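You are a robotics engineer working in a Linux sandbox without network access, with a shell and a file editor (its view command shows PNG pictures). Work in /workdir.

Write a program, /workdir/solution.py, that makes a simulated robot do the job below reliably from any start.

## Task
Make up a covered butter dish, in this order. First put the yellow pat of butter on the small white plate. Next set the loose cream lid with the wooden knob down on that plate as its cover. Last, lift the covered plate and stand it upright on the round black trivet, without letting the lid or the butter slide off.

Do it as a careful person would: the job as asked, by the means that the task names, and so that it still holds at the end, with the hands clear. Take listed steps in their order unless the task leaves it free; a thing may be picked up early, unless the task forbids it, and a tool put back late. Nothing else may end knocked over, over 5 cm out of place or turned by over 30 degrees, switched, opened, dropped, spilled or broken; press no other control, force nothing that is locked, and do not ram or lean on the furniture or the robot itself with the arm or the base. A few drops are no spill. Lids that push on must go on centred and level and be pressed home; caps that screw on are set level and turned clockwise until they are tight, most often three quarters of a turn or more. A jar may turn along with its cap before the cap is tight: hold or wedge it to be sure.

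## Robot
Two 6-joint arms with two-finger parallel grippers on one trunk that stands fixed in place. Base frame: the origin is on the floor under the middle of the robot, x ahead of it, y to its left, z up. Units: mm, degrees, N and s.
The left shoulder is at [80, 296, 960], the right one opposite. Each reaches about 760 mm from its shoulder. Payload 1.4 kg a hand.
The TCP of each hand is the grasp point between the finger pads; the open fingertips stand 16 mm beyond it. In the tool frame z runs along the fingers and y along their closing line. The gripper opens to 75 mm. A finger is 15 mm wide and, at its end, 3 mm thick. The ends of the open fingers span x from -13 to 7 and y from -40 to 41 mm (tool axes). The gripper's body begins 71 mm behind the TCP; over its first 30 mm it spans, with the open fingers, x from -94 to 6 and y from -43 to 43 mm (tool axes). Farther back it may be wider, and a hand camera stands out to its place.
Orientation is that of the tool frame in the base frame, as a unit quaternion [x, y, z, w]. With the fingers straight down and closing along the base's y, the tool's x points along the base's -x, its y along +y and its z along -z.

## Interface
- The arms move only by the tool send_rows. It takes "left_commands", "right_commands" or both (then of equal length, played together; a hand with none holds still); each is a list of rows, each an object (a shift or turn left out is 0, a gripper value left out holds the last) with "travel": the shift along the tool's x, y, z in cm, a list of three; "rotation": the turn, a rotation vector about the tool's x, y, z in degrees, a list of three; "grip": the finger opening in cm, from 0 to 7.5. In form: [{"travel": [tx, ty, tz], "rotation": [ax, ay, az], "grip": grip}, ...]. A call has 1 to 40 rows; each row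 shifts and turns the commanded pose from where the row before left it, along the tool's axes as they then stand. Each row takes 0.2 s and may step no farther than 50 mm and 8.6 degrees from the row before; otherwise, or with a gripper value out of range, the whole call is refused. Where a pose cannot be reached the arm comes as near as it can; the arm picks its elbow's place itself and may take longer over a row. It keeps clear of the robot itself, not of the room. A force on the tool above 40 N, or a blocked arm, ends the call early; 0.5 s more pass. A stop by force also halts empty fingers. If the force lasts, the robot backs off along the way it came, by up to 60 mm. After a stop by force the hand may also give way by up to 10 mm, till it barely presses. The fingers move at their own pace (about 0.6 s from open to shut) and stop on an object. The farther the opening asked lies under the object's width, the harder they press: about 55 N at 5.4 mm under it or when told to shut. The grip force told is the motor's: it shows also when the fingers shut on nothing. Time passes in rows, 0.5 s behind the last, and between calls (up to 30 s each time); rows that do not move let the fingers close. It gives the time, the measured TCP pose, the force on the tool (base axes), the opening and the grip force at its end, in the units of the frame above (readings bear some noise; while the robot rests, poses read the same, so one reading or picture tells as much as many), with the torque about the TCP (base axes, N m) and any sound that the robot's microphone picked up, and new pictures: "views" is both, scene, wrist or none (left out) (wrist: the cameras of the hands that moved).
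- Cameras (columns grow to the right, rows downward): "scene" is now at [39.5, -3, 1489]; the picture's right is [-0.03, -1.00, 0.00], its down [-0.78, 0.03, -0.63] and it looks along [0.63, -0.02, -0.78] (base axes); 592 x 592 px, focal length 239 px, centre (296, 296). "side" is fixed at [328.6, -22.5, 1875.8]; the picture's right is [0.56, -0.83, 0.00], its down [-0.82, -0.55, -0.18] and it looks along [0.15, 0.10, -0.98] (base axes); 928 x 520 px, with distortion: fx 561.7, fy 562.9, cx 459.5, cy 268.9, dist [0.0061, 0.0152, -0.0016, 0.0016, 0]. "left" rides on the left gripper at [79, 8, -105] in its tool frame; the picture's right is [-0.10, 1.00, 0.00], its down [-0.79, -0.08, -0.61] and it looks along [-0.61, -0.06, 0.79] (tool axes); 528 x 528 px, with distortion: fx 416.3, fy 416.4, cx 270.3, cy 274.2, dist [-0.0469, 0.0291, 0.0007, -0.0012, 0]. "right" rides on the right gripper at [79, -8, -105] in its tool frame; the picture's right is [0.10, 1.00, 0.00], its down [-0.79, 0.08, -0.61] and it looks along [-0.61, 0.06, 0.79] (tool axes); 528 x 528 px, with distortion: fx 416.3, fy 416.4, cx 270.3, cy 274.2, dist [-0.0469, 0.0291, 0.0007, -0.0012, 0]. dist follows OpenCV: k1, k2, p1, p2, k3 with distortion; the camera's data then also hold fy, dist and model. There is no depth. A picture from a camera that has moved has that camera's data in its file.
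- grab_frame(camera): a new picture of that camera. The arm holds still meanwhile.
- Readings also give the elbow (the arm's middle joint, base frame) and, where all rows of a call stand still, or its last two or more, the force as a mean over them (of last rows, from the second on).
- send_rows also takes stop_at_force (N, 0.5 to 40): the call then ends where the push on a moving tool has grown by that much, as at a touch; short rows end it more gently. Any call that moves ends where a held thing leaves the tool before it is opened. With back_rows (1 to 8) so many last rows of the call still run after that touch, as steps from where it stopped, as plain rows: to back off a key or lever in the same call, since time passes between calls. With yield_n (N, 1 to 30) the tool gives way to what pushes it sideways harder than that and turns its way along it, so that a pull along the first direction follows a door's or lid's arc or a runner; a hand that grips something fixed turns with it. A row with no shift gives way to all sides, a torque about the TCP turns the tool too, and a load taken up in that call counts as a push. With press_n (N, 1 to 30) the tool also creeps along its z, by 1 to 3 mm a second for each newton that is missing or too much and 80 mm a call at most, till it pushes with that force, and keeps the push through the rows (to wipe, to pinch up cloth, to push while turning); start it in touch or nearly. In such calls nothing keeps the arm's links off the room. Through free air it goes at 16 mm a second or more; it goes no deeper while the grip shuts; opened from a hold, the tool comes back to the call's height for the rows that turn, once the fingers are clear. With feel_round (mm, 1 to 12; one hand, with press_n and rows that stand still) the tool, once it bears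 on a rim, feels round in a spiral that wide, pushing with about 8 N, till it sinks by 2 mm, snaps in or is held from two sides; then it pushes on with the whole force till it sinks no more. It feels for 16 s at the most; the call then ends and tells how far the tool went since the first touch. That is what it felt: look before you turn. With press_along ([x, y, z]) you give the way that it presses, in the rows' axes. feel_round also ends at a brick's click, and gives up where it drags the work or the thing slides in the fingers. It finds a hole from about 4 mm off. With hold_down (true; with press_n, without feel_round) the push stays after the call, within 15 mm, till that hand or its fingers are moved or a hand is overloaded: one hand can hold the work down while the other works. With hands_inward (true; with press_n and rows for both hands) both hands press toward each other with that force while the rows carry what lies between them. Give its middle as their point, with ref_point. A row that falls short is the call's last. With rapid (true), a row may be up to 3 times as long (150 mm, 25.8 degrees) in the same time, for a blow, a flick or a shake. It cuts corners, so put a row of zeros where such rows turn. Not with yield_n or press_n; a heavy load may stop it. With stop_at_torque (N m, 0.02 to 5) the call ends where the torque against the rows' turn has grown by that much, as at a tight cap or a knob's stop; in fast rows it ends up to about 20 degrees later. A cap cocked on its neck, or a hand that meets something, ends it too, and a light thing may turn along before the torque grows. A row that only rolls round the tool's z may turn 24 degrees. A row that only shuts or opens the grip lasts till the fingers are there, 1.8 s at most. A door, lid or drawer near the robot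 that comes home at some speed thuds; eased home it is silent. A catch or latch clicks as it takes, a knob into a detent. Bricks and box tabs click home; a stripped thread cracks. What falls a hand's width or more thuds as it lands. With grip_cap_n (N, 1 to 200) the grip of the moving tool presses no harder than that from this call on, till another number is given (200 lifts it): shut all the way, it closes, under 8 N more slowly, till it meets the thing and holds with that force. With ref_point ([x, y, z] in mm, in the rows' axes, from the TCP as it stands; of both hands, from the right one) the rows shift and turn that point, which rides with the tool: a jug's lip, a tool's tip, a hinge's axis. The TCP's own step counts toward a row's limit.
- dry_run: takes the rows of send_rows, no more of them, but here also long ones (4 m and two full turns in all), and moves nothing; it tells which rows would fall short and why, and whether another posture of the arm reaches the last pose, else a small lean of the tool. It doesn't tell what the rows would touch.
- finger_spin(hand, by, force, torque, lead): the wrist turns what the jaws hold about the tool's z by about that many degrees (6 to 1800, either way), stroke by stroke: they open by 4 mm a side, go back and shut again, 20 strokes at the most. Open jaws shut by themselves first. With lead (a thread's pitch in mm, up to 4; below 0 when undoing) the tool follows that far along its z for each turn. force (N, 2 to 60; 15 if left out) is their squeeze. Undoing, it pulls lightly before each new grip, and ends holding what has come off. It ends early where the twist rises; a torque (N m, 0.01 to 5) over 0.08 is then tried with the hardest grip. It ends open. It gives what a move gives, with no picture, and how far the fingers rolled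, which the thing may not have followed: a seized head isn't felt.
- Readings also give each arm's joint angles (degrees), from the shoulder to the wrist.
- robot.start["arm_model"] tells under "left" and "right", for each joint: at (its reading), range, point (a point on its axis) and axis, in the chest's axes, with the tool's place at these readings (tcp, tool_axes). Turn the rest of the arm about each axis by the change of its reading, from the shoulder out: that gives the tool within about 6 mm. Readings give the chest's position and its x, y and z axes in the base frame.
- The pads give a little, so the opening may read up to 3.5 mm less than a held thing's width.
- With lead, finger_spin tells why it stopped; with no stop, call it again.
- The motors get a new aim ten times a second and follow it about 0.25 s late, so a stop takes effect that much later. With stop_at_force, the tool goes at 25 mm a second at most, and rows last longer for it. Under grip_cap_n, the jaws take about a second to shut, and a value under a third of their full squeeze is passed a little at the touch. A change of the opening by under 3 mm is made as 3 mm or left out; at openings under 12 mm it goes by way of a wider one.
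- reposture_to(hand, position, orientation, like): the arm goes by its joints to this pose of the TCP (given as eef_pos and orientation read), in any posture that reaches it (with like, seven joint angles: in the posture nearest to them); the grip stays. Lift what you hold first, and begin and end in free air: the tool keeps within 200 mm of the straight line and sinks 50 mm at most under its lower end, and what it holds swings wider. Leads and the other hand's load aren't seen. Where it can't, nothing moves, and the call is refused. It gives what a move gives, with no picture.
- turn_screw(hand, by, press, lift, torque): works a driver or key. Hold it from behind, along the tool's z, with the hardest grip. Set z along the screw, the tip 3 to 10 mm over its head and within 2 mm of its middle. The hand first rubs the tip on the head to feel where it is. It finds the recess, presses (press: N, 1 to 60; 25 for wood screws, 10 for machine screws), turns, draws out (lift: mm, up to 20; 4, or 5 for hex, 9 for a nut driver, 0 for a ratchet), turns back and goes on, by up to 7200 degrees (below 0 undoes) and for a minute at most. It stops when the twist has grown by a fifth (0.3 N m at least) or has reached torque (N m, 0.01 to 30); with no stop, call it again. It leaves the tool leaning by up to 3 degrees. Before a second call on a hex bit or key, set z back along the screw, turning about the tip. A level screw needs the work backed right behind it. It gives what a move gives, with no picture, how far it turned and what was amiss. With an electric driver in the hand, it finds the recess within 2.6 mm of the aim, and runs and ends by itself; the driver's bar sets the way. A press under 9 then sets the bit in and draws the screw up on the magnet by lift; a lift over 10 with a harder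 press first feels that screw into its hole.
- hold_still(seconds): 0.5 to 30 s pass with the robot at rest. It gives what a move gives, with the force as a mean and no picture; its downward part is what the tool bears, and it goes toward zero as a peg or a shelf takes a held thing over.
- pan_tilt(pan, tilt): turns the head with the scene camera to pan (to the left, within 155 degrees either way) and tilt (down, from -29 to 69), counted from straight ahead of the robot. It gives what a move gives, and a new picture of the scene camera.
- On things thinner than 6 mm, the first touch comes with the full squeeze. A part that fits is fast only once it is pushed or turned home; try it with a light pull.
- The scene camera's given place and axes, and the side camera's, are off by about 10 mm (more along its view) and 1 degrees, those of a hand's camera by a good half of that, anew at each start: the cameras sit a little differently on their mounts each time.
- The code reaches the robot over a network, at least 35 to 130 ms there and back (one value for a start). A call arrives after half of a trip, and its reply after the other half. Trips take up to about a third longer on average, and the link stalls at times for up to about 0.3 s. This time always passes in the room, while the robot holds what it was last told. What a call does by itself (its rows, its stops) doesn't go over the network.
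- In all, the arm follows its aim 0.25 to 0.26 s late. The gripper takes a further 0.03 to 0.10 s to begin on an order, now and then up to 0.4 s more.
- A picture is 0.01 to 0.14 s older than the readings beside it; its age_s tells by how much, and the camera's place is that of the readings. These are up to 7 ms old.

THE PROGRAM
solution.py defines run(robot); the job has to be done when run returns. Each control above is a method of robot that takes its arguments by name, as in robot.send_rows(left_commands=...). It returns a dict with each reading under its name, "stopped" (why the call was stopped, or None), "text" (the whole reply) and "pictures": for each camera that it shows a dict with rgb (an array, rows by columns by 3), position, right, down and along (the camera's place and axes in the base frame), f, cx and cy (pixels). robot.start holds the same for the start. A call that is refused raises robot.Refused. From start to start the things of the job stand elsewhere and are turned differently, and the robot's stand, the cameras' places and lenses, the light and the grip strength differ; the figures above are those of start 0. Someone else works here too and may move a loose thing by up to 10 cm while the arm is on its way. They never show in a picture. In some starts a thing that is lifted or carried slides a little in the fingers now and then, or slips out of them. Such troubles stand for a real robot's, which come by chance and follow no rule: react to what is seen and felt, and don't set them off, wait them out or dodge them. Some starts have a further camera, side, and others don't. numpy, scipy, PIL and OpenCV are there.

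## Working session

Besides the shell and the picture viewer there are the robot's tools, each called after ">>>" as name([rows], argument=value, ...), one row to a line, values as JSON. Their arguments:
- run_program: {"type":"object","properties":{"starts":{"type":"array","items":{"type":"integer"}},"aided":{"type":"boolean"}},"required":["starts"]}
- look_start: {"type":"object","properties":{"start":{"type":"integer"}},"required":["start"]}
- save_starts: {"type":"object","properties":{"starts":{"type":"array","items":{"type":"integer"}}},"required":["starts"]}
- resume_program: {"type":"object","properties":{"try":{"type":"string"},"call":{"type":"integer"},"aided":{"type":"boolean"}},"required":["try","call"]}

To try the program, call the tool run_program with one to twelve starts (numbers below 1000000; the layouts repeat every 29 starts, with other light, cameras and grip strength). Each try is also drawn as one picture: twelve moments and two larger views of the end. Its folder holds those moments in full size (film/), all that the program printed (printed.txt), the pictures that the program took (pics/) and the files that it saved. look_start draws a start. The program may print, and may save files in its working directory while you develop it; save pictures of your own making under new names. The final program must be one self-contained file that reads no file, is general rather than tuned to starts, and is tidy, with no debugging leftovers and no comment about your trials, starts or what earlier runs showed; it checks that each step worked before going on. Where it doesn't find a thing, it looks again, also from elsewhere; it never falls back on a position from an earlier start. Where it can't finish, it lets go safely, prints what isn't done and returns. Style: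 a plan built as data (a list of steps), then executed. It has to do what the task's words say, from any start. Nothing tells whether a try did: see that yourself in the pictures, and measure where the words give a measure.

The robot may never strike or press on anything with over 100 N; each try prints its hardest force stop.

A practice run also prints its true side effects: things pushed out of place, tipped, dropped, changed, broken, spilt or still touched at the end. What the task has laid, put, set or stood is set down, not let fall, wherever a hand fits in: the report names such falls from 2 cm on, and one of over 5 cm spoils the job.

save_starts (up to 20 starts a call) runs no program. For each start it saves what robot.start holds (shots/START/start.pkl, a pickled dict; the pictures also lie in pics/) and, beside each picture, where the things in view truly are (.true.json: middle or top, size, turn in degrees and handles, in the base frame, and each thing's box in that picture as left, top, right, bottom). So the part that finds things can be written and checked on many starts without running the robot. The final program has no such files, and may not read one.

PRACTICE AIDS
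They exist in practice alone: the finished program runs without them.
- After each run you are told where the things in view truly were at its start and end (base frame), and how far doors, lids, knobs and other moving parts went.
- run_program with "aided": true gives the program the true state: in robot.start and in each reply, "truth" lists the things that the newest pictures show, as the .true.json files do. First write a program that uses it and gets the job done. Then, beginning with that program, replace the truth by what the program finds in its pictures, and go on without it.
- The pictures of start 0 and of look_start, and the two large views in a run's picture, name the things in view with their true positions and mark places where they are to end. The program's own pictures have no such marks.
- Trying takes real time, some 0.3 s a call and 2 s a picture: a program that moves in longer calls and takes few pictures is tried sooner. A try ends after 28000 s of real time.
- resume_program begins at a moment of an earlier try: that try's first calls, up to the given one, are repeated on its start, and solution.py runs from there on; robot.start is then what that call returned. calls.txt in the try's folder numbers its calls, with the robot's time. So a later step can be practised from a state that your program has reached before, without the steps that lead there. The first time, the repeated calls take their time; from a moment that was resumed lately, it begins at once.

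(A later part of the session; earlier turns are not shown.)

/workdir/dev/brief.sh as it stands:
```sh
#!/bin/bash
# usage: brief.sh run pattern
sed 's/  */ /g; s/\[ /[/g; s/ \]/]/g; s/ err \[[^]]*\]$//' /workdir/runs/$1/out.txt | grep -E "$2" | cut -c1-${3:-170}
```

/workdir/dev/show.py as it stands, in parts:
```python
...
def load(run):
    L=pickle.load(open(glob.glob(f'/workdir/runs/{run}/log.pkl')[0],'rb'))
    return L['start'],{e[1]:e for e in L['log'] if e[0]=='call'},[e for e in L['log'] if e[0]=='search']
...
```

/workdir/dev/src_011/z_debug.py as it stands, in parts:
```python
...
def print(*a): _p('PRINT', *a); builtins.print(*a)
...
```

>>> run_program(starts=[0,14,9,11,12,13], aided=true)

```text
start 0: the program ran to its end; ended at 197 s after 138 calls; force stops 0; side effects: none; picture: runs/013_start0/film.png
truly, at the start (base frame, mm): butter pat middle [548.0, -188.0, 921.0]; butter plate top [430.0, -11.0, 916.0], turned -93.0 degrees; lid middle [454.0, 220.0, 932.0], turned -90.0 degrees; side plate middle [430.0, -11.0, 920.0], turned -93.0 degrees; trivet top [765.0, 25.0, 928.0], turned 69.0 degrees; oven mode dial middle [324.0, -462.0, 817.0], turned to 0.0 degrees (shut 0.0, open 270.0); cherry pie middle [499.0, 470.0, 939.0], turned -90.0 degrees; baking unit top drawer middle [581.0, 140.0, 744.0], slid to 0.0 (shut 0.0, open 420.0); front left hob knob middle [488.0, -528.0, 924.0], turned to 0.0 degrees (shut 0.0, open 180.0); back left hob knob middle [488.0, -618.0, 924.0], turned to 0.0 degrees (shut 0.0, open 180.0)
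truly, at the end (base frame, mm): butter pat middle [750.0, 29.0, 945.0]; butter plate top [752.0, 26.0, 934.0], turned -76.0 degrees; lid middle [754.0, 27.0, 964.0], turned -100.0 degrees; side plate middle [752.0, 26.0, 938.0], turned -76.0 degrees; trivet top [765.0, 25.0, 928.0], turned 69.0 degrees; oven mode dial middle [324.0, -462.0, 817.0], turned to 0.0 degrees (shut 0.0, open 270.0); cherry pie middle [499.0, 470.0, 939.0], turned -90.0 degrees; white pie dish middle [499.0, 470.0, 932.0], turned -90.0 degrees; front left hob knob middle [488.0, -528.0, 924.0], turned to 0.0 degrees (shut 0.0, open 180.0); back left hob knob middle [488.0, -618.0, 924.0], turned to 0.0 degrees (shut 0.0, open 180.0); back right hob knob middle [488.0, -708.0, 924.0], turned to 0.0 degrees (shut 0.0, open 180.0); pastry strip middle [400.0, 797.0, 916.0]; pastry strip middle [447.0, 796.0, 916.0]; oven temperature dial middle [324.0, -802.0, 817.0], turned to 0.0 degrees (shut 0.0, open 260.0); front right hob knob middle [488.0, -798.0, 924.0], turned to 0.0 degrees (shut 0.0, open 180.0); pastry strip middle [491.0, 800.0, 916.0]
truly, parts that move: oven mode dial turns from 0 (shut) to 270 (open) degrees: 0 at the start, 0 to 0 on the way, 0 at the end; baking unit top drawer slides from 0 (shut) to 420 (open) mm: 0 at the start, 0 to 0 on the way, 0 at the end; front left hob knob turns from 0 (shut) to 180 (open) degrees: 0 at the start, 0 to 0 on the way, 0 at the end; back left hob knob turns from 0 (shut) to 180 (open) degrees: 0 at the start, 0 to 0 on the way, 0 at the end; back right hob knob turns from 0 (shut) to 180 (open) degrees: 0 at the start, 0 to 0 on the way, 0 at the end; front right hob knob turns from 0 (shut) to 180 (open) degrees: 0 at the start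, 0 to 0 on the way, 0 at the end; oven temperature dial turns from 0 (shut) to 260 (open) degrees: 0 at the start, 0 to 0 on the way, 0 at the end
The covered dish is on the trivet.

start 14: the program ran to its end; ended at 197 s after 132 calls; force stops 0; side effects: none; picture: runs/013_start14/film.png
truly, at the start (base frame, mm): butter pat middle [552.0, -94.0, 921.0]; butter plate top [566.0, 205.0, 916.0], turned -174.0 degrees; lid middle [576.0, 370.0, 932.0], turned -90.0 degrees; side plate middle [566.0, 205.0, 920.0], turned -174.0 degrees; trivet top [788.0, 185.0, 928.0], turned 66.0 degrees; oven mode dial middle [474.0, -312.0, 817.0], turned to 0.0 degrees (shut 0.0, open 270.0); front left hob knob middle [638.0, -378.0, 924.0], turned to 0.0 degrees (shut 0.0, open 180.0); back left hob knob middle [638.0, -468.0, 924.0], turned to 0.0 degrees (shut 0.0, open 180.0); baking unit top drawer middle [731.0, 290.0, 744.0], slid to 0.0 (shut 0.0, open 420.0); cherry pie middle [621.0, 620.0, 939.0], turned -90.0 degrees; trivet middle [788.0, 185.0, 919.0], turned 66.0 degrees; oven door middle [503.0, -482.0, 530.0], turned to -0.0 degrees (shut 0.0, open 88.0)
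truly, at the end (base frame, mm): butter pat middle [781.0, 178.0, 945.0]; butter plate top [782.0, 182.0, 934.0], turned -173.0 degrees; lid middle [779.0, 186.0, 964.0], turned -104.0 degrees; side plate middle [782.0, 182.0, 938.0], turned -173.0 degrees; trivet top [788.0, 185.0, 928.0], turned 66.0 degrees; oven mode dial middle [474.0, -312.0, 817.0], turned to 0.0 degrees (shut 0.0, open 270.0); oven temperature dial middle [474.0, -652.0, 817.0], turned to 0.0 degrees (shut 0.0, open 260.0); back left hob knob middle [638.0, -468.0, 924.0], turned to 0.0 degrees (shut 0.0, open 180.0); front left hob knob middle [638.0, -378.0, 924.0], turned to 0.0 degrees (shut 0.0, open 180.0); back right hob knob middle [638.0, -558.0, 924.0], turned to 0.0 degrees (shut 0.0, open 180.0); cherry pie middle [621.0, 620.0, 939.0], turned -90.0 degrees; white pie dish middle [621.0, 620.0, 932.0], turned -90.0 degrees
truly, parts that move: oven mode dial turns from 0 (shut) to 270 (open) degrees: 0 at the start, 0 to 0 on the way, 0 at the end; front left hob knob turns from 0 (shut) to 180 (open) degrees: 0 at the start, 0 to 0 on the way, 0 at the end; back left hob knob turns from 0 (shut) to 180 (open) degrees: 0 at the start, 0 to 0 on the way, 0 at the end; baking unit top drawer slides from 0 (shut) to 420 (open) mm: 0 at the start, 0 to 0 on the way, 0 at the end; oven door turns from 0 (shut) to 88 (open) degrees: -0 at the start, -0 to -0 on the way, -0 at the end; oven temperature dial turns from 0 (shut) to 260 (open) degrees: 0 at the start, 0 to 0 on the way, 0 at the end; back right hob knob turns from 0 (shut) to 180 (open) degrees: 0 at the start, 0 to 0 on the way, 0 at the end
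The covered dish is on the trivet.

start 9: the program ran to its end; ended at 243 s after 158 calls; force stops 0; side effects: none; picture: runs/013_start9/film.png
truly, at the start (base frame, mm): butter pat middle [392.0, -210.0, 921.0]; butter plate top [531.0, -59.0, 916.0], turned 86.0 degrees; lid middle [528.0, 170.0, 932.0], turned -90.0 degrees; side plate middle [531.0, -59.0, 920.0], turned 86.0 degrees; trivet top [745.0, -142.0, 928.0], turned 9.0 degrees; oven mode dial middle [274.0, -512.0, 817.0], turned to 0.0 degrees (shut 0.0, open 270.0); front left hob knob middle [438.0, -578.0, 924.0], turned to 0.0 degrees (shut 0.0, open 180.0); back left hob knob middle [438.0, -668.0, 924.0], turned to 0.0 degrees (shut 0.0, open 180.0); cherry pie middle [573.0, 420.0, 939.0], turned -90.0 degrees; white pie dish middle [573.0, 420.0, 932.0], turned -90.0 degrees; back right hob knob middle [438.0, -758.0, 924.0], turned to 0.0 degrees (shut 0.0, open 180.0); baking unit top drawer middle [531.0, 90.0, 744.0], slid to 0.0 (shut 0.0, open 420.0); oven temperature dial middle [274.0, -852.0, 817.0], turned to 0.0 degrees (shut 0.0, open 260.0); front right hob knob middle [438.0, -848.0, 924.0], turned to 0.0 degrees (shut 0.0, open 180.0)
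truly, at the end (base frame, mm): butter pat middle [741.0, -144.0, 945.0]; butter plate top [736.0, -139.0, 934.0], turned 72.0 degrees; lid middle [741.0, -139.0, 964.0], turned -127.0 degrees; side plate middle [736.0, -139.0, 938.0], turned 72.0 degrees; trivet top [745.0, -142.0, 928.0], turned 9.0 degrees; oven mode dial middle [274.0, -512.0, 817.0], turned to 0.0 degrees (shut 0.0, open 270.0); front left hob knob middle [438.0, -578.0, 924.0], turned to 0.0 degrees (shut 0.0, open 180.0); back left hob knob middle [438.0, -668.0, 924.0], turned to 0.0 degrees (shut 0.0, open 180.0); cherry pie middle [573.0, 420.0, 939.0], turned -90.0 degrees; white pie dish middle [573.0, 420.0, 932.0], turned -90.0 degrees; back right hob knob middle [438.0, -758.0, 924.0], turned to 0.0 degrees (shut 0.0, open 180.0); pastry strip middle [474.0, 747.0, 916.0]; pastry strip middle [521.0, 746.0, 916.0]; oven temperature dial middle [274.0, -852.0, 817.0], turned to 0.0 degrees (shut 0.0, open 260.0); front right hob knob middle [438.0, -848.0, 924.0], turned to 0.0 degrees (shut 0.0, open 180.0)
truly, parts that move: oven mode dial turns from 0 (shut) to 270 (open) degrees: 0 at the start, 0 to 0 on the way, 0 at the end; front left hob knob turns from 0 (shut) to 180 (open) degrees: 0 at the start, 0 to 0 on the way, 0 at the end; back left hob knob turns from 0 (shut) to 180 (open) degrees: 0 at the start, 0 to 0 on the way, 0 at the end; back right hob knob turns from 0 (shut) to 180 (open) degrees: 0 at the start, 0 to 0 on the way, 0 at the end; baking unit top drawer slides from 0 (shut) to 420 (open) mm: 0 at the start, 0 to 0 on the way, 0 at the end; oven temperature dial turns from 0 (shut) to 260 (open) degrees: 0 at the start, 0 to 0 on the way, 0 at the end;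 front right hob knob turns from 0 (shut) to 180 (open) degrees: 0 at the start, 0 to 0 on the way, 0 at the end
Setback: the left arm was stopped: stopped in row 9 (left hand): the held thing left the tool; the commanded pose is now the measured one
The covered dish is on the trivet.

start 11: the program ran to its end; ended at 196 s after 132 calls; force stops 0; side effects: none; picture: runs/013_start11/film.png
truly, at the start (base frame, mm): butter pat middle [460.0, -260.0, 921.0]; butter plate top [464.0, -62.0, 916.0], turned -92.0 degrees; lid middle [463.0, 170.0, 932.0], turned -90.0 degrees; side plate middle [464.0, -62.0, 920.0], turned -92.0 degrees; trivet top [675.0, -111.0, 928.0], turned -11.0 degrees; oven mode dial middle [374.0, -512.0, 817.0], turned to 0.0 degrees (shut 0.0, open 270.0); white pie dish middle [508.0, 420.0, 932.0], turned -90.0 degrees; cherry pie middle [509.0, 421.0, 939.0], turned -90.0 degrees; front left hob knob middle [538.0, -578.0, 924.0], turned to 0.0 degrees (shut 0.0, open 180.0); baking unit top drawer middle [631.0, 90.0, 744.0], slid to 0.0 (shut 0.0, open 420.0); trivet middle [675.0, -111.0, 919.0], turned -11.0 degrees; back left hob knob middle [538.0, -668.0, 924.0], turned to 0.0 degrees (shut 0.0, open 180.0)
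truly, at the end (base frame, mm): butter pat middle [670.0, -110.0, 945.0]; butter plate top [669.0, -110.0, 934.0], turned -84.0 degrees; lid middle [673.0, -113.0, 964.0], turned -103.0 degrees; side plate middle [669.0, -110.0, 938.0], turned -84.0 degrees; trivet top [675.0, -111.0, 928.0], turned -11.0 degrees; oven mode dial middle [374.0, -512.0, 817.0], turned to 0.0 degrees (shut 0.0, open 270.0); cherry pie middle [510.0, 420.0, 939.0], turned -88.0 degrees; white pie dish middle [508.0, 420.0, 932.0], turned -90.0 degrees; front left hob knob middle [538.0, -578.0, 924.0], turned to 0.0 degrees (shut 0.0, open 180.0); pastry strip middle [409.0, 747.0, 916.0]; pastry strip middle [456.0, 746.0, 916.0]; back left hob knob middle [538.0, -668.0, 924.0], turned to 0.0 degrees (shut 0.0, open 180.0); pastry strip middle [500.0, 750.0, 916.0]; pastry strip middle [549.0, 747.0, 916.0]; back right hob knob middle [538.0, -758.0, 924.0], turned to 0.0 degrees (shut 0.0, open 180.0); baking sheet middle [573.0, 748.0, 919.0], turned 0.0 degrees
truly, parts that move: oven mode dial turns from 0 (shut) to 270 (open) degrees: 0 at the start, 0 to 0 on the way, 0 at the end; front left hob knob turns from 0 (shut) to 180 (open) degrees: 0 at the start, 0 to 0 on the way, 0 at the end; baking unit top drawer slides from 0 (shut) to 420 (open) mm: 0 at the start, 0 to 0 on the way, 0 at the end; back left hob knob turns from 0 (shut) to 180 (open) degrees: 0 at the start, 0 to 0 on the way, 0 at the end; back right hob knob turns from 0 (shut) to 180 (open) degrees: 0 at the start, 0 to 0 on the way, 0 at the end
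The covered dish is on the trivet.

start 12: the program ran to its end; ended at 211 s after 138 calls; force stops 0; side effects: none; picture: runs/013_start12/film.png
truly, at the start (base frame, mm): butter pat middle [573.0, -176.0, 921.0]; butter plate top [428.0, 16.0, 916.0], turned -24.0 degrees; lid middle [530.0, 220.0, 932.0], turned -90.0 degrees; side plate middle [428.0, 16.0, 920.0], turned -24.0 degrees; trivet top [745.0, -78.0, 928.0], turned 19.0 degrees; oven mode dial middle [324.0, -462.0, 817.0], turned to 0.0 degrees (shut 0.0, open 270.0); baking unit top drawer middle [581.0, 140.0, 744.0], slid to 0.0 (shut 0.0, open 420.0); front left hob knob middle [488.0, -528.0, 924.0], turned to 0.0 degrees (shut 0.0, open 180.0); cherry pie middle [575.0, 470.0, 939.0], turned -90.0 degrees; back left hob knob middle [488.0, -618.0, 924.0], turned to 0.0 degrees (shut 0.0, open 180.0)
truly, at the end (base frame, mm): butter pat middle [739.0, -75.0, 945.0]; butter plate top [741.0, -76.0, 934.0], turned -48.0 degrees; lid middle [738.0, -76.0, 963.0], turned -134.0 degrees; side plate middle [741.0, -76.0, 938.0], turned -48.0 degrees; trivet top [745.0, -78.0, 928.0], turned 19.0 degrees; oven mode dial middle [324.0, -462.0, 817.0], turned to 0.0 degrees (shut 0.0, open 270.0); front left hob knob middle [488.0, -528.0, 924.0], turned to 0.0 degrees (shut 0.0, open 180.0); back left hob knob middle [488.0, -618.0, 924.0], turned to 0.0 degrees (shut 0.0, open 180.0); cherry pie middle [575.0, 470.0, 939.0], turned -90.0 degrees; white pie dish middle [575.0, 470.0, 932.0], turned -90.0 degrees; back right hob knob middle [488.0, -708.0, 924.0], turned to 0.0 degrees (shut 0.0, open 180.0); oven temperature dial middle [324.0, -802.0, 817.0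], turned to 0.0 degrees (shut 0.0, open 260.0); front right hob knob middle [488.0, -798.0, 924.0], turned to 0.0 degrees (shut 0.0, open 180.0); pastry strip middle [475.0, 797.0, 916.0]
truly, parts that move: oven mode dial turns from 0 (shut) to 270 (open) degrees: 0 at the start, 0 to 0 on the way, 0 at the end; baking unit top drawer slides from 0 (shut) to 420 (open) mm: 0 at the start, 0 to 0 on the way, 0 at the end; front left hob knob turns from 0 (shut) to 180 (open) degrees: 0 at the start, 0 to 0 on the way, 0 at the end; back left hob knob turns from 0 (shut) to 180 (open) degrees: 0 at the start, 0 to 0 on the way, 0 at the end; back right hob knob turns from 0 (shut) to 180 (open) degrees: 0 at the start, 0 to 0 on the way, 0 at the end; front right hob knob turns from 0 (shut) to 180 (open) degrees: 0 at the start, 0 to 0 on the way, 0 at the end; oven temperature dial turns from 0 (shut) to 260 (open) degrees: 0 at the start, 0 to 0 on the way, 0 at the end
The covered dish is on the trivet.

start 13: the program ran to its end; ended at 197 s after 140 calls; force stops 0; side effects: none; picture: runs/013_start13/film.png
truly, at the start (base frame, mm): butter pat middle [489.0, -130.0, 921.0]; butter plate top [442.0, 97.0, 916.0], turned 83.0 degrees; lid middle [490.0, 353.0, 932.0], turned -90.0 degrees; side plate middle [442.0, 97.0, 920.0], turned 83.0 degrees; trivet top [699.0, 155.0, 928.0], turned 18.0 degrees; oven mode dial middle [324.0, -362.0, 817.0], turned to 0.0 degrees (shut 0.0, open 270.0); front left hob knob middle [488.0, -428.0, 924.0], turned to 0.0 degrees (shut 0.0, open 180.0); baking unit top drawer middle [581.0, 240.0, 744.0], slid to 0.0 (shut 0.0, open 420.0); back left hob knob middle [488.0, -518.0, 924.0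], turned to 0.0 degrees (shut 0.0, open 180.0); trivet middle [699.0, 155.0, 919.0], turned 18.0 degrees; back right hob knob middle [488.0, -608.0, 924.0], turned to 0.0 degrees (shut 0.0, open 180.0); cherry pie middle [535.0, 603.0, 939.0], turned -90.0 degrees
truly, at the end (base frame, mm): butter pat middle [689.0, 149.0, 945.0]; butter plate top [690.0, 152.0, 934.0], turned 99.0 degrees; lid middle [688.0, 150.0, 963.0], turned -108.0 degrees; side plate middle [690.0, 152.0, 938.0], turned 99.0 degrees; trivet top [699.0, 155.0, 928.0], turned 18.0 degrees; oven mode dial middle [324.0, -362.0, 817.0], turned to 0.0 degrees (shut 0.0, open 270.0); front left hob knob middle [488.0, -428.0, 924.0], turned to 0.0 degrees (shut 0.0, open 180.0); back left hob knob middle [488.0, -518.0, 924.0], turned to 0.0 degrees (shut 0.0, open 180.0); back right hob knob middle [488.0, -608.0, 924.0], turned to 0.0 degrees (shut 0.0, open 180.0); oven temperature dial middle [324.0, -702.0, 817.0], turned to 0.0 degrees (shut 0.0, open 260.0); cherry pie middle [535.0, 603.0, 939.0], turned -90.0 degrees; white pie dish middle [535.0, 603.0, 932.0], turned -90.0 degrees; front right hob knob middle [488.0, -698.0, 924.0], turned to 0.0 degrees (shut 0.0, open 180.0)
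truly, parts that move: oven mode dial turns from 0 (shut) to 270 (open) degrees: 0 at the start, 0 to 0 on the way, 0 at the end; front left hob knob turns from 0 (shut) to 180 (open) degrees: 0 at the start, 0 to 0 on the way, 0 at the end; baking unit top drawer slides from 0 (shut) to 420 (open) mm: 0 at the start, 0 to 0 on the way, 0 at the end; back left hob knob turns from 0 (shut) to 180 (open) degrees: 0 at the start, 0 to 0 on the way, 0 at the end; back right hob knob turns from 0 (shut) to 180 (open) degrees: 0 at the start, 0 to 0 on the way, 0 at the end; oven temperature dial turns from 0 (shut) to 260 (open) degrees: 0 at the start, 0 to 0 on the way, 0 at the end; front right hob knob turns from 0 (shut) to 180 (open) degrees: 0 at the start, 0 to 0 on the way, 0 at the end
The covered dish is on the trivet.
```

```bash
cd /workdir/dev; ./brief.sh 013_start9 '==|!!|PRINT|grip|hold|grasp' | head -70; echo; ./brief.sh 013_start11 'move l|==' | head -50
```

```text
0 == survey []
2 grasp right [382.9 -210.1 929.4] lean 30 skew -11 m95 clear 58 cpu 0.1
2 == take ['put the butter on the plate']
2 grasp right [382.9 -210.1 929.4] lean 30 skew -11 m95 clear 58 cpu 0.1
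3 grip (75,) 75.0 0.1 t 6.8
6 grip (70,) 70.0 0.0 t 14.3
8 grasp right [384. -209.1 928.1] lean 30 skew -10 m95 clear 58 cpu 0.1
18 grip (0, 3.5) 37.9 3.9 t 28.9
18 == carry []
22 hold [4.1 0.2 18.1] up [-28.5 -0. -49.7] at [393.4 -209.2 942.5] tilt 0.2 (None) -true [1.4 2.8 -1.5] True
25 hold [4.1 0.2 18.3] up [-28.6 0.1 -49.7] at [466.2 -147.2 945.8] tilt 0.2 (None) -true [-1.8 3.8 -1.2] True
28 hold [3.8 0.1 18.6] up [-29.1 0.2 -49.3] at [532.2 -54.7 941.] tilt 0.7 (None) -true [-2.8 6.3 -0.] True
32 hold [4.5 0.3 18.3] up [-28.6 0.3 -49.6] at [530.2 -55. 922.2] tilt 0.5 (None) -true [-2.8 5. 0.2] True
36 == release []
37 grip (53.9,) 53.9 0.2 t 48.3
40 == survey []
43 grasp left [523.7 174.2 948.5] lean 50 skew 0 m81 clear 34 cpu 0.1
43 == take ['cover the plate with the lid']
43 grasp left [523.7 174.2 948.5] lean 50 skew 0 m81 clear 34 cpu 0.1
44 grip (75,) 75.0 0.1 t 67.2
47 grip (46,) 46.1 0.1 t 74.2
49 grasp left [525.4 172.7 949.] lean 50 skew 0 m80 clear 34 cpu 0.1
62 grip (0, 35) 20.6 31.4 t 91.4
62 == carry []
63 !! [('stopped', 'stopped in row 9 (left hand): the held thing left the tool; the commanded pose is now the measured one')]
PRINT Setback: the left arm was stopped: stopped in row 9 (left hand): the held thing left the tool; the commanded pose is now the measured one
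64 == release []
65 grip (16.0,) 16.0 0.1 t 97.1
68 == survey []
71 grasp left [537.4 175. 949.4] lean 50 skew 0 m77 clear 34 cpu 0.1
71 == take ['cover the plate with the lid']
71 grasp left [537.4 175. 949.4] lean 50 skew 0 m77 clear 34 cpu 0.1
72 grip (75,) 75.0 0.1 t 114.4
75 grip (46,) 46.1 0.1 t 121.3
77 grasp left [537.2 174.4 949.8] lean 50 skew 0 m77 clear 34 cpu 0.1
89 grip (0, 35) 20.4 31.5 t 137.4
89 == carry []
93 hold [31. -0.1 32.5] up [-43.9 -0.1 -36.8] at [545.2 171.6 947.2] tilt 0.1 (0) -true [3.2 -3.4 -3.8] True
96 hold [31.2 -0.2 32.2] up [-44. 0. -36.7] at [554.1 59. 953.6] tilt 0.3 (0) -true [2.1 -4. -3.4] True
99 hold [31.2 0. 32.2] up [-44. -0. -36.7] at [535.8 -58.9 948.9] tilt 0.5 (0) -true [1.8 -2.9 -2.1] True
102 hold [31.2 -0. 32.1] up [-43.9 0. -36.8] at [536.4 -60.1 931.7] tilt 0.2 (0) -true [1.4 -3.1 -2.3] True
104 == release []
105 grip (36.4,) 36.4 0.0 t 154.0
108 == survey []
111 grasp right [462.5 -94.3 926.9] lean 58 skew -0 m96 clear 27 cpu 0.1
111 == take ['stand the covered plate on the trivet']
111 grasp right [462.5 -94.3 926.9] lean 58 skew -0 m96 clear 27 cpu 0.1
112 grip (75,) 75.0 0.1 t 173.5
115 grip (40,) 41.0 0.0 t 182.4
117 grasp right [462.8 -94.6 927.] lean 58 skew -0 m95 clear 27 cpu 0.0
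118 grip (28,) 27.9 0.1 t 188.4
132 grip (16,) 15.0 0.0 t 200.1
135 grip (0, 200) 2.4 52.7 t 203.4
135 == carry []
140 hold [-2.5 23.1 83.1] up [0.1 49. -29.7] at [536.9 -59.7 940.1] tilt 1.3 (1) -true [5.9 -0.7 -8.9] True
143 hold [-2.9 22.9 82.5] up [0.4 49. -29.8] at [639.5 -89.8 943.8] tilt 0.6 (1) -true [7.5 -4.8 -5.2] True
146 hold [-2.8 22.4 82.7] up [0.2 49.2 -29.3] at [745.2 -145.1 943.6] tilt 0.2 (1) -true [7.2 -5.1 -4.4] True
149 hold [-2.7 22.3 82.7] up [0.1 49.3 -29.3] at [744.3 -143.7 936.8] tilt 0.2 (0) -true [7.3 -4.7 -4.2] True
151 == release []
152 grip (16,) 16.3 0.1 t 227.1
155 == survey []
PRINT The covered dish is on the trivet.

0 == survey []
1 move l [306 302 1005] by [0 0 139] err [-0.6 -2.6 -4.2] 1.4 F [3. 1.2 -0.9] w 75.0 m21
2 move l [238 461 1030] by [57 165 29] err [0.9 0.1 3.8] 0.9 F [3.4 -0.8 2.3] w 75.0 m44
5 == take ['put the butter on the plate']
7 move l [300 200 1110] by [157 -218 76] err [-2.5 0.7 0.7] 0.7 F [0. -0.6 -0.6] w 75.0 m50
23 == carry []
38 == release []
42 == survey []
43 move l [238 461 1030] by [123 230 -71] err [2.5 -3. -0.7] 0.9 F [-1.3 -0.4 1.2] w 75.0 m44
45 == take ['cover the plate with the lid']
50 move l [389 197 1052] by [219 -208 24] err [-0.5 0.4 -1.8] 0.7 F [1.6 1. 2.5] w 46.0 m77
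52 move l [424 188 993] by [38 -1 -59] err [1.4 0.4 0.] 0.1 F [-1.1 0.6 1.5] w 46.0 m84
53 move l [428 186 987] by [3 0 -5] err [-0.6 -0.3 -3.6] 0.8 F [-1.2 1.1 3.3] w 46.0 m84
55 move l [436 185 976] by [9 0 -10] err [0.7 0.6 -3.6] 0.2 F [1.2 -0.2 3.3] w 46.0 m85
56 move l [440 184 970] by [4 -1 -2] err [-0.2 -0.1 -2.7] 0.3 F [-2.7 0.7 -0.1] w 46.0 m85
57 move l [440 184 970] by [0 0 3] err [0.5 -0.6 -1.9] 0.3 F [1.1 0.6 -0.7] w 46.0 m85
58 move l [440 184 970] by [-1 1 2] err [0.5 -0.2 -1.] 0.1 F [3.8 0. -0.6] w 46.0 m85
60 move l [449 182 959] by [9 0 -10] err [-2. 1. -0.8] 0.5 F [-0.9 0.1 0.6] w 46.0 m86
61 move l [453 180 954] by [6 -1 -5] err [-0.8 1. -1.1] 0.2 F [-3.7 0. -0.4] w 46.0 m85
63 == carry []
64 move l [453 181 994] by [0 0 40] err [0.8 -0.7 -2.3] 0.2 F [-0.4 0.7 -2.7] w 20.6 m78
67 move l [472 72 993] by [69 -86 2] err [0.2 -0.1 3.8] 0.3 F [-5.2 0.2 -3.] w 20.6 m62
70 move l [461 -49 995] by [71 -99 -2] err [-0.4 -0.3 2.5] 0.5 F [-8.1 1.1 -4.1] w 20.6 m40
73 move l [461 -50 979] by [0 -1 -19] err [-0.2 -0.1 -0.4] 0.4 F [0.7 0.6 1.7] w 20.6 m44
76 move l [461 -50 974] by [0 0 -4] err [0.1 -0.3 1.9] 0.3 F [0.4 0. 1.8] w 20.6 m45
77 move l [461 -50 967] by [0 0 -9] err [2.5 -1.1 0.9] 1.0 F [5.9 0.4 3.4] w 20.6 m47
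77 == release []
79 move l [445 -37 994] by [-23 0 27] err [0.1 -0.5 -10.1] 1.2 F [5.5 0.2 1.5] w 36.5 m50
80 move l [408 -5 1066] by [-49 1 82] err [-2.5 -0.5 -0.9] 0.6 F [0.3 0.3 -1.9] w 36.5 m46
81 == survey []
82 move l [238 461 1030] by [186 457 -34] err [-0.8 0.7 -0.] 0.5 F [1.9 -1.5 1.9] w 36.5 m44
84 == take ['stand the covered plate on the trivet']
89 move l [331 60 1003] by [336 -238 -26] err [-2.5 1.2 0.4] 0.2 F [-0.9 1. 2.7] w 39.5 m97
92 move l [369 28 958] by [50 -1 -46] err [-0.8 1.1 -0.2] 0.1 F [-3.4 0.2 0.3] w 28.6 m98
93 move l [373 24 954] by [7 -1 -4] err [0.7 -0.8 -1.1] 0.3 F [-5.4 0.1 0.7] w 28.6 m98
95 move l [382 16 947] by [11 1 -7] err [0.9 -1.5 1.] 0.2 F [-4.5 0.4 -0.2] w 28.6 m97
96 move l [386 12 943] by [5 2 -5] err [1.8 0.8 2.4] 0.3 F [-4.7 -0.1 0.9] w 28.6 m97
97 move l [386 12 943] by [-2 -1 -2] err [3.8 0.8 3.6] 1.0 F [0.9 0.2 2.8] w 28.6 m97
98 move l [386 12 943] by [-4 -1 -4] err [0.1 -0.1 -0.7] 0.3 F [3.4 0.6 -1.9] w 28.6 m97
100 move l [390 9 939] by [5 1 -2] err [-3.5 -0.5 -2.6] 0.4 F [-3.5 0.1 0.3] w 28.6 m97
101 move l [395 5 936] by [9 1 -1] err [0.7 -1.8 0.4] 0.2 F [-5.2 0.3 -0.5] w 28.6 m97
104 move l [397 3 933] by [1 1 -6] err [-0.1 0.5 -1.3] 0.2 F [-2.8 -1. 2.2] w 15.5 m96
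105 move l [402 -1 929] by [6 -1 -2] err [-1.2 -0.8 -2.4] 0.4 F [-5.4 0.3 1.5] w 15.5 m96
106 move l [402 -1 929] by [1 1 2] err [1. 0.4 0.9] 0.2 F [-1.5 0. -0.6] w 15.5 m96
108 == carry []
109 move l [401 1 967] by [0 0 41] err [1.8 -0.2 -1.8] 0.3 F [-0. 0.5 -6.1] w 1.9 m96
112 move l [499 -34 965] by [97 32 -1] err [0.3 -1.2 4.1] 0.4 F [-5.8 -0.6 -2.6] w 1.9 m82
115 move l [601 -54 964] by [95 40 -7] err [-0.7 -1.3 1.7] 0.3 F [-13.4 -1.4 -3.6] w 1.9 m52
118 move l [601 -53 958] by [0 2 -7] err [1.7 -1.1 4.4] 0.3 F [-0.2 -0.6 -0.6] w 1.9 m53
119 move l [601 -53 958] by [-2 1 -4] err [-0.8 2.6 -2.2] 0.4 F [2.4 0.1 -1.7] w 1.9 m53
```

View /workdir/runs/013_start11/film.png

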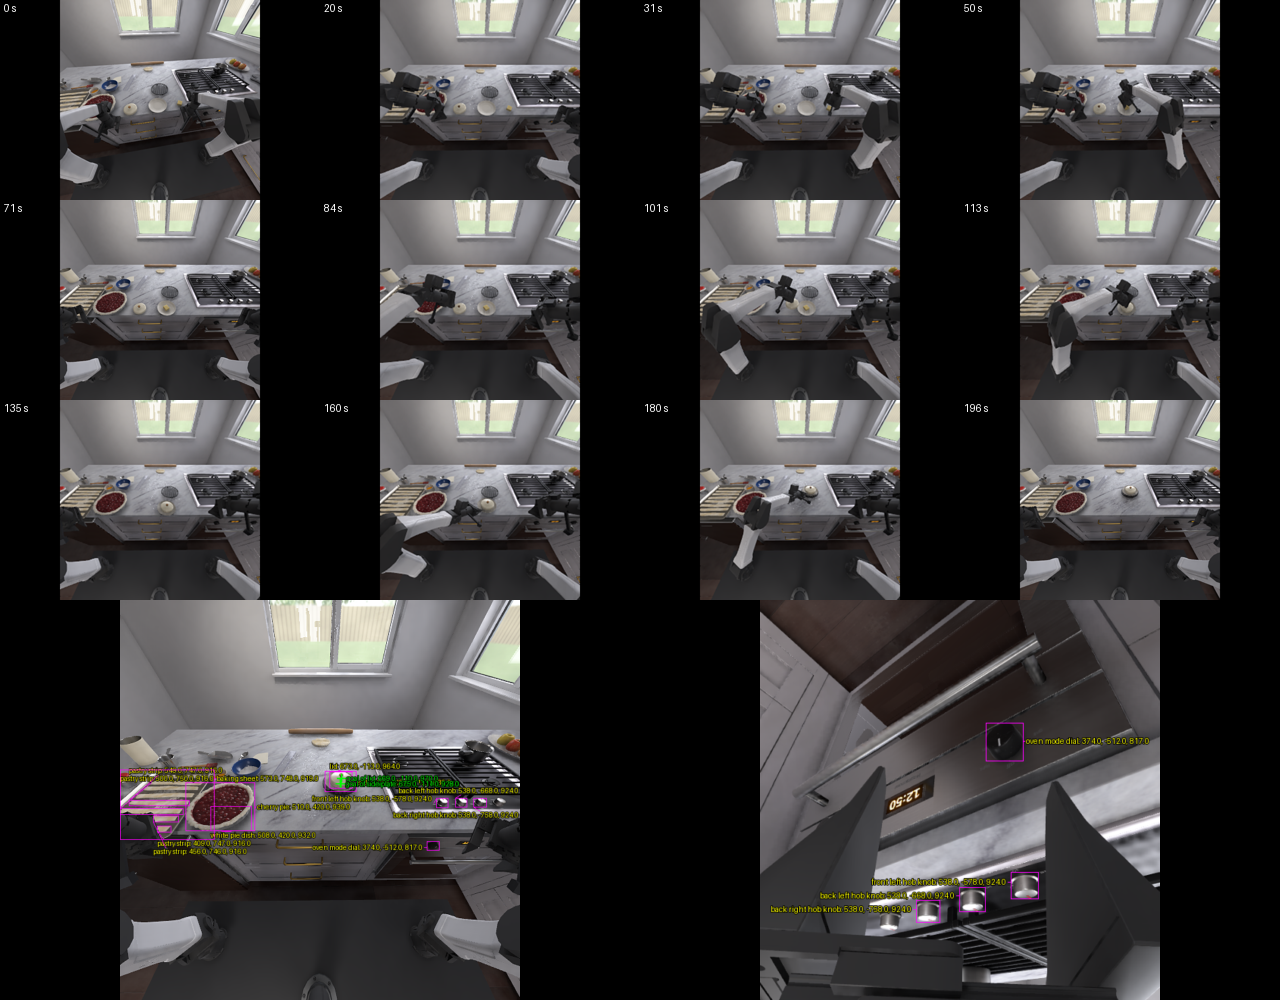

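```bash
cd /workdir/dev; python - <<'E'
import pickle
d=pickle.load(open('/workdir/runs/013_start11/log.pkl','rb'))
for e in d['log']:
    if e[0]=='call' and e[4].get('truth'):
        for t in e[4]['truth']:
            if t['name']=='cherry pie': print(e[1], e[4].get('time_s'), t['centre'], t.get('turn'), {k:v for k,v in t.items() if 'turn' in k or 'yaw' in k})
E
```

```text
1 2.0 [510.0, 420.0, 939.0] None {'yaw': -88.0}
2 5.0 [510.0, 420.0, 939.0] None {'yaw': -88.0}
3 6.9 [510.0, 420.0, 939.0] None {'yaw': -88.0}
4 10.0 [510.0, 420.0, 939.0] None {'yaw': -88.0}
5 11.1 [510.0, 420.0, 939.0] None {'yaw': -88.0}
6 13.8 [510.0, 420.0, 939.0] None {'yaw': -88.0}
7 20.0 [510.0, 420.0, 939.0] None {'yaw': -88.0}
8 None [510.0, 420.0, 939.0] None {'yaw': -88.0}
9 21.8 [510.0, 420.0, 939.0] None {'yaw': -88.0}
10 25.0 [510.0, 420.0, 939.0] None {'yaw': -88.0}
11 None [510.0, 420.0, 939.0] None {'yaw': -88.0}
12 27.1 [510.0, 420.0, 939.0] None {'yaw': -88.0}
13 27.9 [510.0, 420.0, 939.0] None {'yaw': -88.0}
14 None [510.0, 420.0, 939.0] None {'yaw': -88.0}
15 29.0 [510.0, 420.0, 939.0] None {'yaw': -88.0}
16 29.8 [510.0, 420.0, 939.0] None {'yaw': -88.0}
17 None [510.0, 420.0, 939.0] None {'yaw': -88.0}
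18 30.9 [510.0, 420.0, 939.0] None {'yaw': -88.0}
19 31.8 [510.0, 420.0, 939.0] None {'yaw': -88.0}
20 32.6 [510.0, 420.0, 939.0] None {'yaw': -88.0}
21 33.4 [510.0, 420.0, 939.0] None {'yaw': -88.0}
22 None [510.0, 420.0, 939.0] None {'yaw': -88.0}
23 37.8 [510.0, 420.0, 939.0] None {'yaw': -88.0}
24 39.5 [510.0, 420.0, 939.0] None {'yaw': -88.0}
25 None [510.0, 420.0, 939.0] None {'yaw': -88.0}
26 None [510.0, 420.0, 939.0] None {'yaw': -88.0}
27 43.9 [510.0, 420.0, 939.0] None {'yaw': -88.0}
28 None [510.0, 420.0, 939.0] None {'yaw': -88.0}
29 None [510.0, 420.0, 939.0] None {'yaw': -88.0}
30 48.2 [510.0, 420.0, 939.0] None {'yaw': -88.0}
31 None [510.0, 420.0, 939.0] None {'yaw': -88.0}
32 None [510.0, 420.0, 939.0] None {'yaw': -88.0}
33 50.0 [510.0, 420.0, 939.0] None {'yaw': -88.0}
34 50.8 [510.0, 420.0, 939.0] None {'yaw': -88.0}
35 None [510.0, 420.0, 939.0] None {'yaw': -88.0}
36 None [510.0, 420.0, 939.0] None {'yaw': -88.0}
37 52.2 [510.0, 420.0, 939.0] None {'yaw': -88.0}
38 53.6 [510.0, 420.0, 939.0] None {'yaw': -88.0}
39 54.7 [510.0, 420.0, 939.0] None {'yaw': -88.0}
40 56.7 [510.0, 420.0, 939.0] None {'yaw': -88.0}
41 58.9 [510.0, 420.0, 939.0] None {'yaw': -88.0}
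42 None [510.0, 420.0, 939.0] None {'yaw': -88.0}
43 65.1 [510.0, 420.0, 939.0] None {'yaw': -88.0}
44 70.0 [510.0, 420.0, 939.0] None {'yaw': -88.0}
45 71.1 [510.0, 420.0, 939.0] None {'yaw': -88.0}
46 73.5 [510.0, 420.0, 939.0] None {'yaw': -88.0}
47 79.1 [510.0, 420.0, 939.0] None {'yaw': -88.0}
48 None [510.0, 420.0, 939.0] None {'yaw': -88.0}
49 80.5 [510.0, 420.0, 939.0] None {'yaw': -88.0}
50 84.4 [510.0, 420.0, 939.0] None {'yaw': -88.0}
51 None [510.0, 420.0, 939.0] None {'yaw': -88.0}
52 86.0 [510.0, 420.0, 939.0] None {'yaw': -88.0}
53 86.8 [510.0, 420.0, 939.0] None {'yaw': -88.0}
54 None [510.0, 420.0, 939.0] None {'yaw': -88.0}
55 88.0 [510.0, 420.0, 939.0] None {'yaw': -88.0}
56 88.8 [510.0, 420.0, 939.0] None {'yaw': -88.0}
57 89.5 [510.0, 420.0, 939.0] None {'yaw': -88.0}
58 90.3 [510.0, 420.0, 939.0] None {'yaw': -88.0}
59 None [510.0, 420.0, 939.0] None {'yaw': -88.0}
60 91.5 [510.0, 420.0, 939.0] None {'yaw': -88.0}
61 92.3 [510.0, 420.0, 939.0] None {'yaw': -88.0}
62 None [510.0, 420.0, 939.0] None {'yaw': -88.0}
63 95.4 [510.0, 420.0, 939.0] None {'yaw': -88.0}
64 97.6 [510.0, 420.0, 939.0] None {'yaw': -88.0}
65 None [510.0, 420.0, 939.0] None {'yaw': -88.0}
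66 None [510.0, 420.0, 939.0] None {'yaw': -88.0}
67 101.1 [510.0, 420.0, 939.0] None {'yaw': -88.0}
68 None [510.0, 420.0, 939.0] None {'yaw': -88.0}
69 None [510.0, 420.0, 939.0] None {'yaw': -88.0}
82 121.5 [510.0, 420.0, 939.0] None {'yaw': -88.0}
83 127.0 [510.0, 420.0, 939.0] None {'yaw': -88.0}
84 128.0 [510.0, 420.0, 939.0] None {'yaw': -88.0}
85 130.3 [510.0, 420.0, 939.0] None {'yaw': -88.0}
86 135.0 [510.0, 420.0, 939.0] None {'yaw': -88.0}
87 None [510.0, 420.0, 939.0] None {'yaw': -88.0}
88 136.2 [510.0, 420.0, 939.0] None {'yaw': -88.0}
89 140.9 [510.0, 420.0, 939.0] None {'yaw': -88.0}
90 None [510.0, 420.0, 939.0] None {'yaw': -88.0}
91 142.4 [510.0, 420.0, 939.0] None {'yaw': -88.0}
92 143.8 [510.0, 420.0, 939.0] None {'yaw': -88.0}
93 144.5 [510.0, 420.0, 939.0] None {'yaw': -88.0}
94 None [510.0, 420.0, 939.0] None {'yaw': -88.0}
95 145.8 [510.0, 420.0, 939.0] None {'yaw': -88.0}
96 146.6 [510.0, 420.0, 939.0] None {'yaw': -88.0}
97 147.3 [510.0, 420.0, 939.0] None {'yaw': -88.0}
98 148.1 [510.0, 420.0, 939.0] None {'yaw': -88.0}
99 None [510.0, 420.0, 939.0] None {'yaw': -88.0}
100 149.1 [510.0, 420.0, 939.0] None {'yaw': -88.0}
101 149.9 [510.0, 420.0, 939.0] None {'yaw': -88.0}
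102 None [510.0, 420.0, 939.0] None {'yaw': -88.0}
103 151.6 [510.0, 420.0, 939.0] None {'yaw': -88.0}
104 152.4 [510.0, 420.0, 939.0] None {'yaw': -88.0}
105 153.1 [510.0, 420.0, 939.0] None {'yaw': -88.0}
106 153.9 [510.0, 420.0, 939.0] None {'yaw': -88.0}
107 None [510.0, 420.0, 939.0] None {'yaw': -88.0}
108 156.4 [510.0, 420.0, 939.0] None {'yaw': -88.0}
109 159.8 [510.0, 420.0, 939.0] None {'yaw': -88.0}
110 None [510.0, 420.0, 939.0] None {'yaw': -88.0}
111 None [510.0, 420.0, 939.0] None {'yaw': -88.0}
128 183.6 [510.0, 420.0, 939.0] None {'yaw': -88.0}
129 None [510.0, 420.0, 939.0] None {'yaw': -88.0}
130 190.3 [510.0, 420.0, 939.0] None {'yaw': -88.0}
131 195.2 [510.0, 420.0, 939.0] None {'yaw': -88.0}
132 196.3 [510.0, 420.0, 939.0] None {'yaw': -88.0}
```

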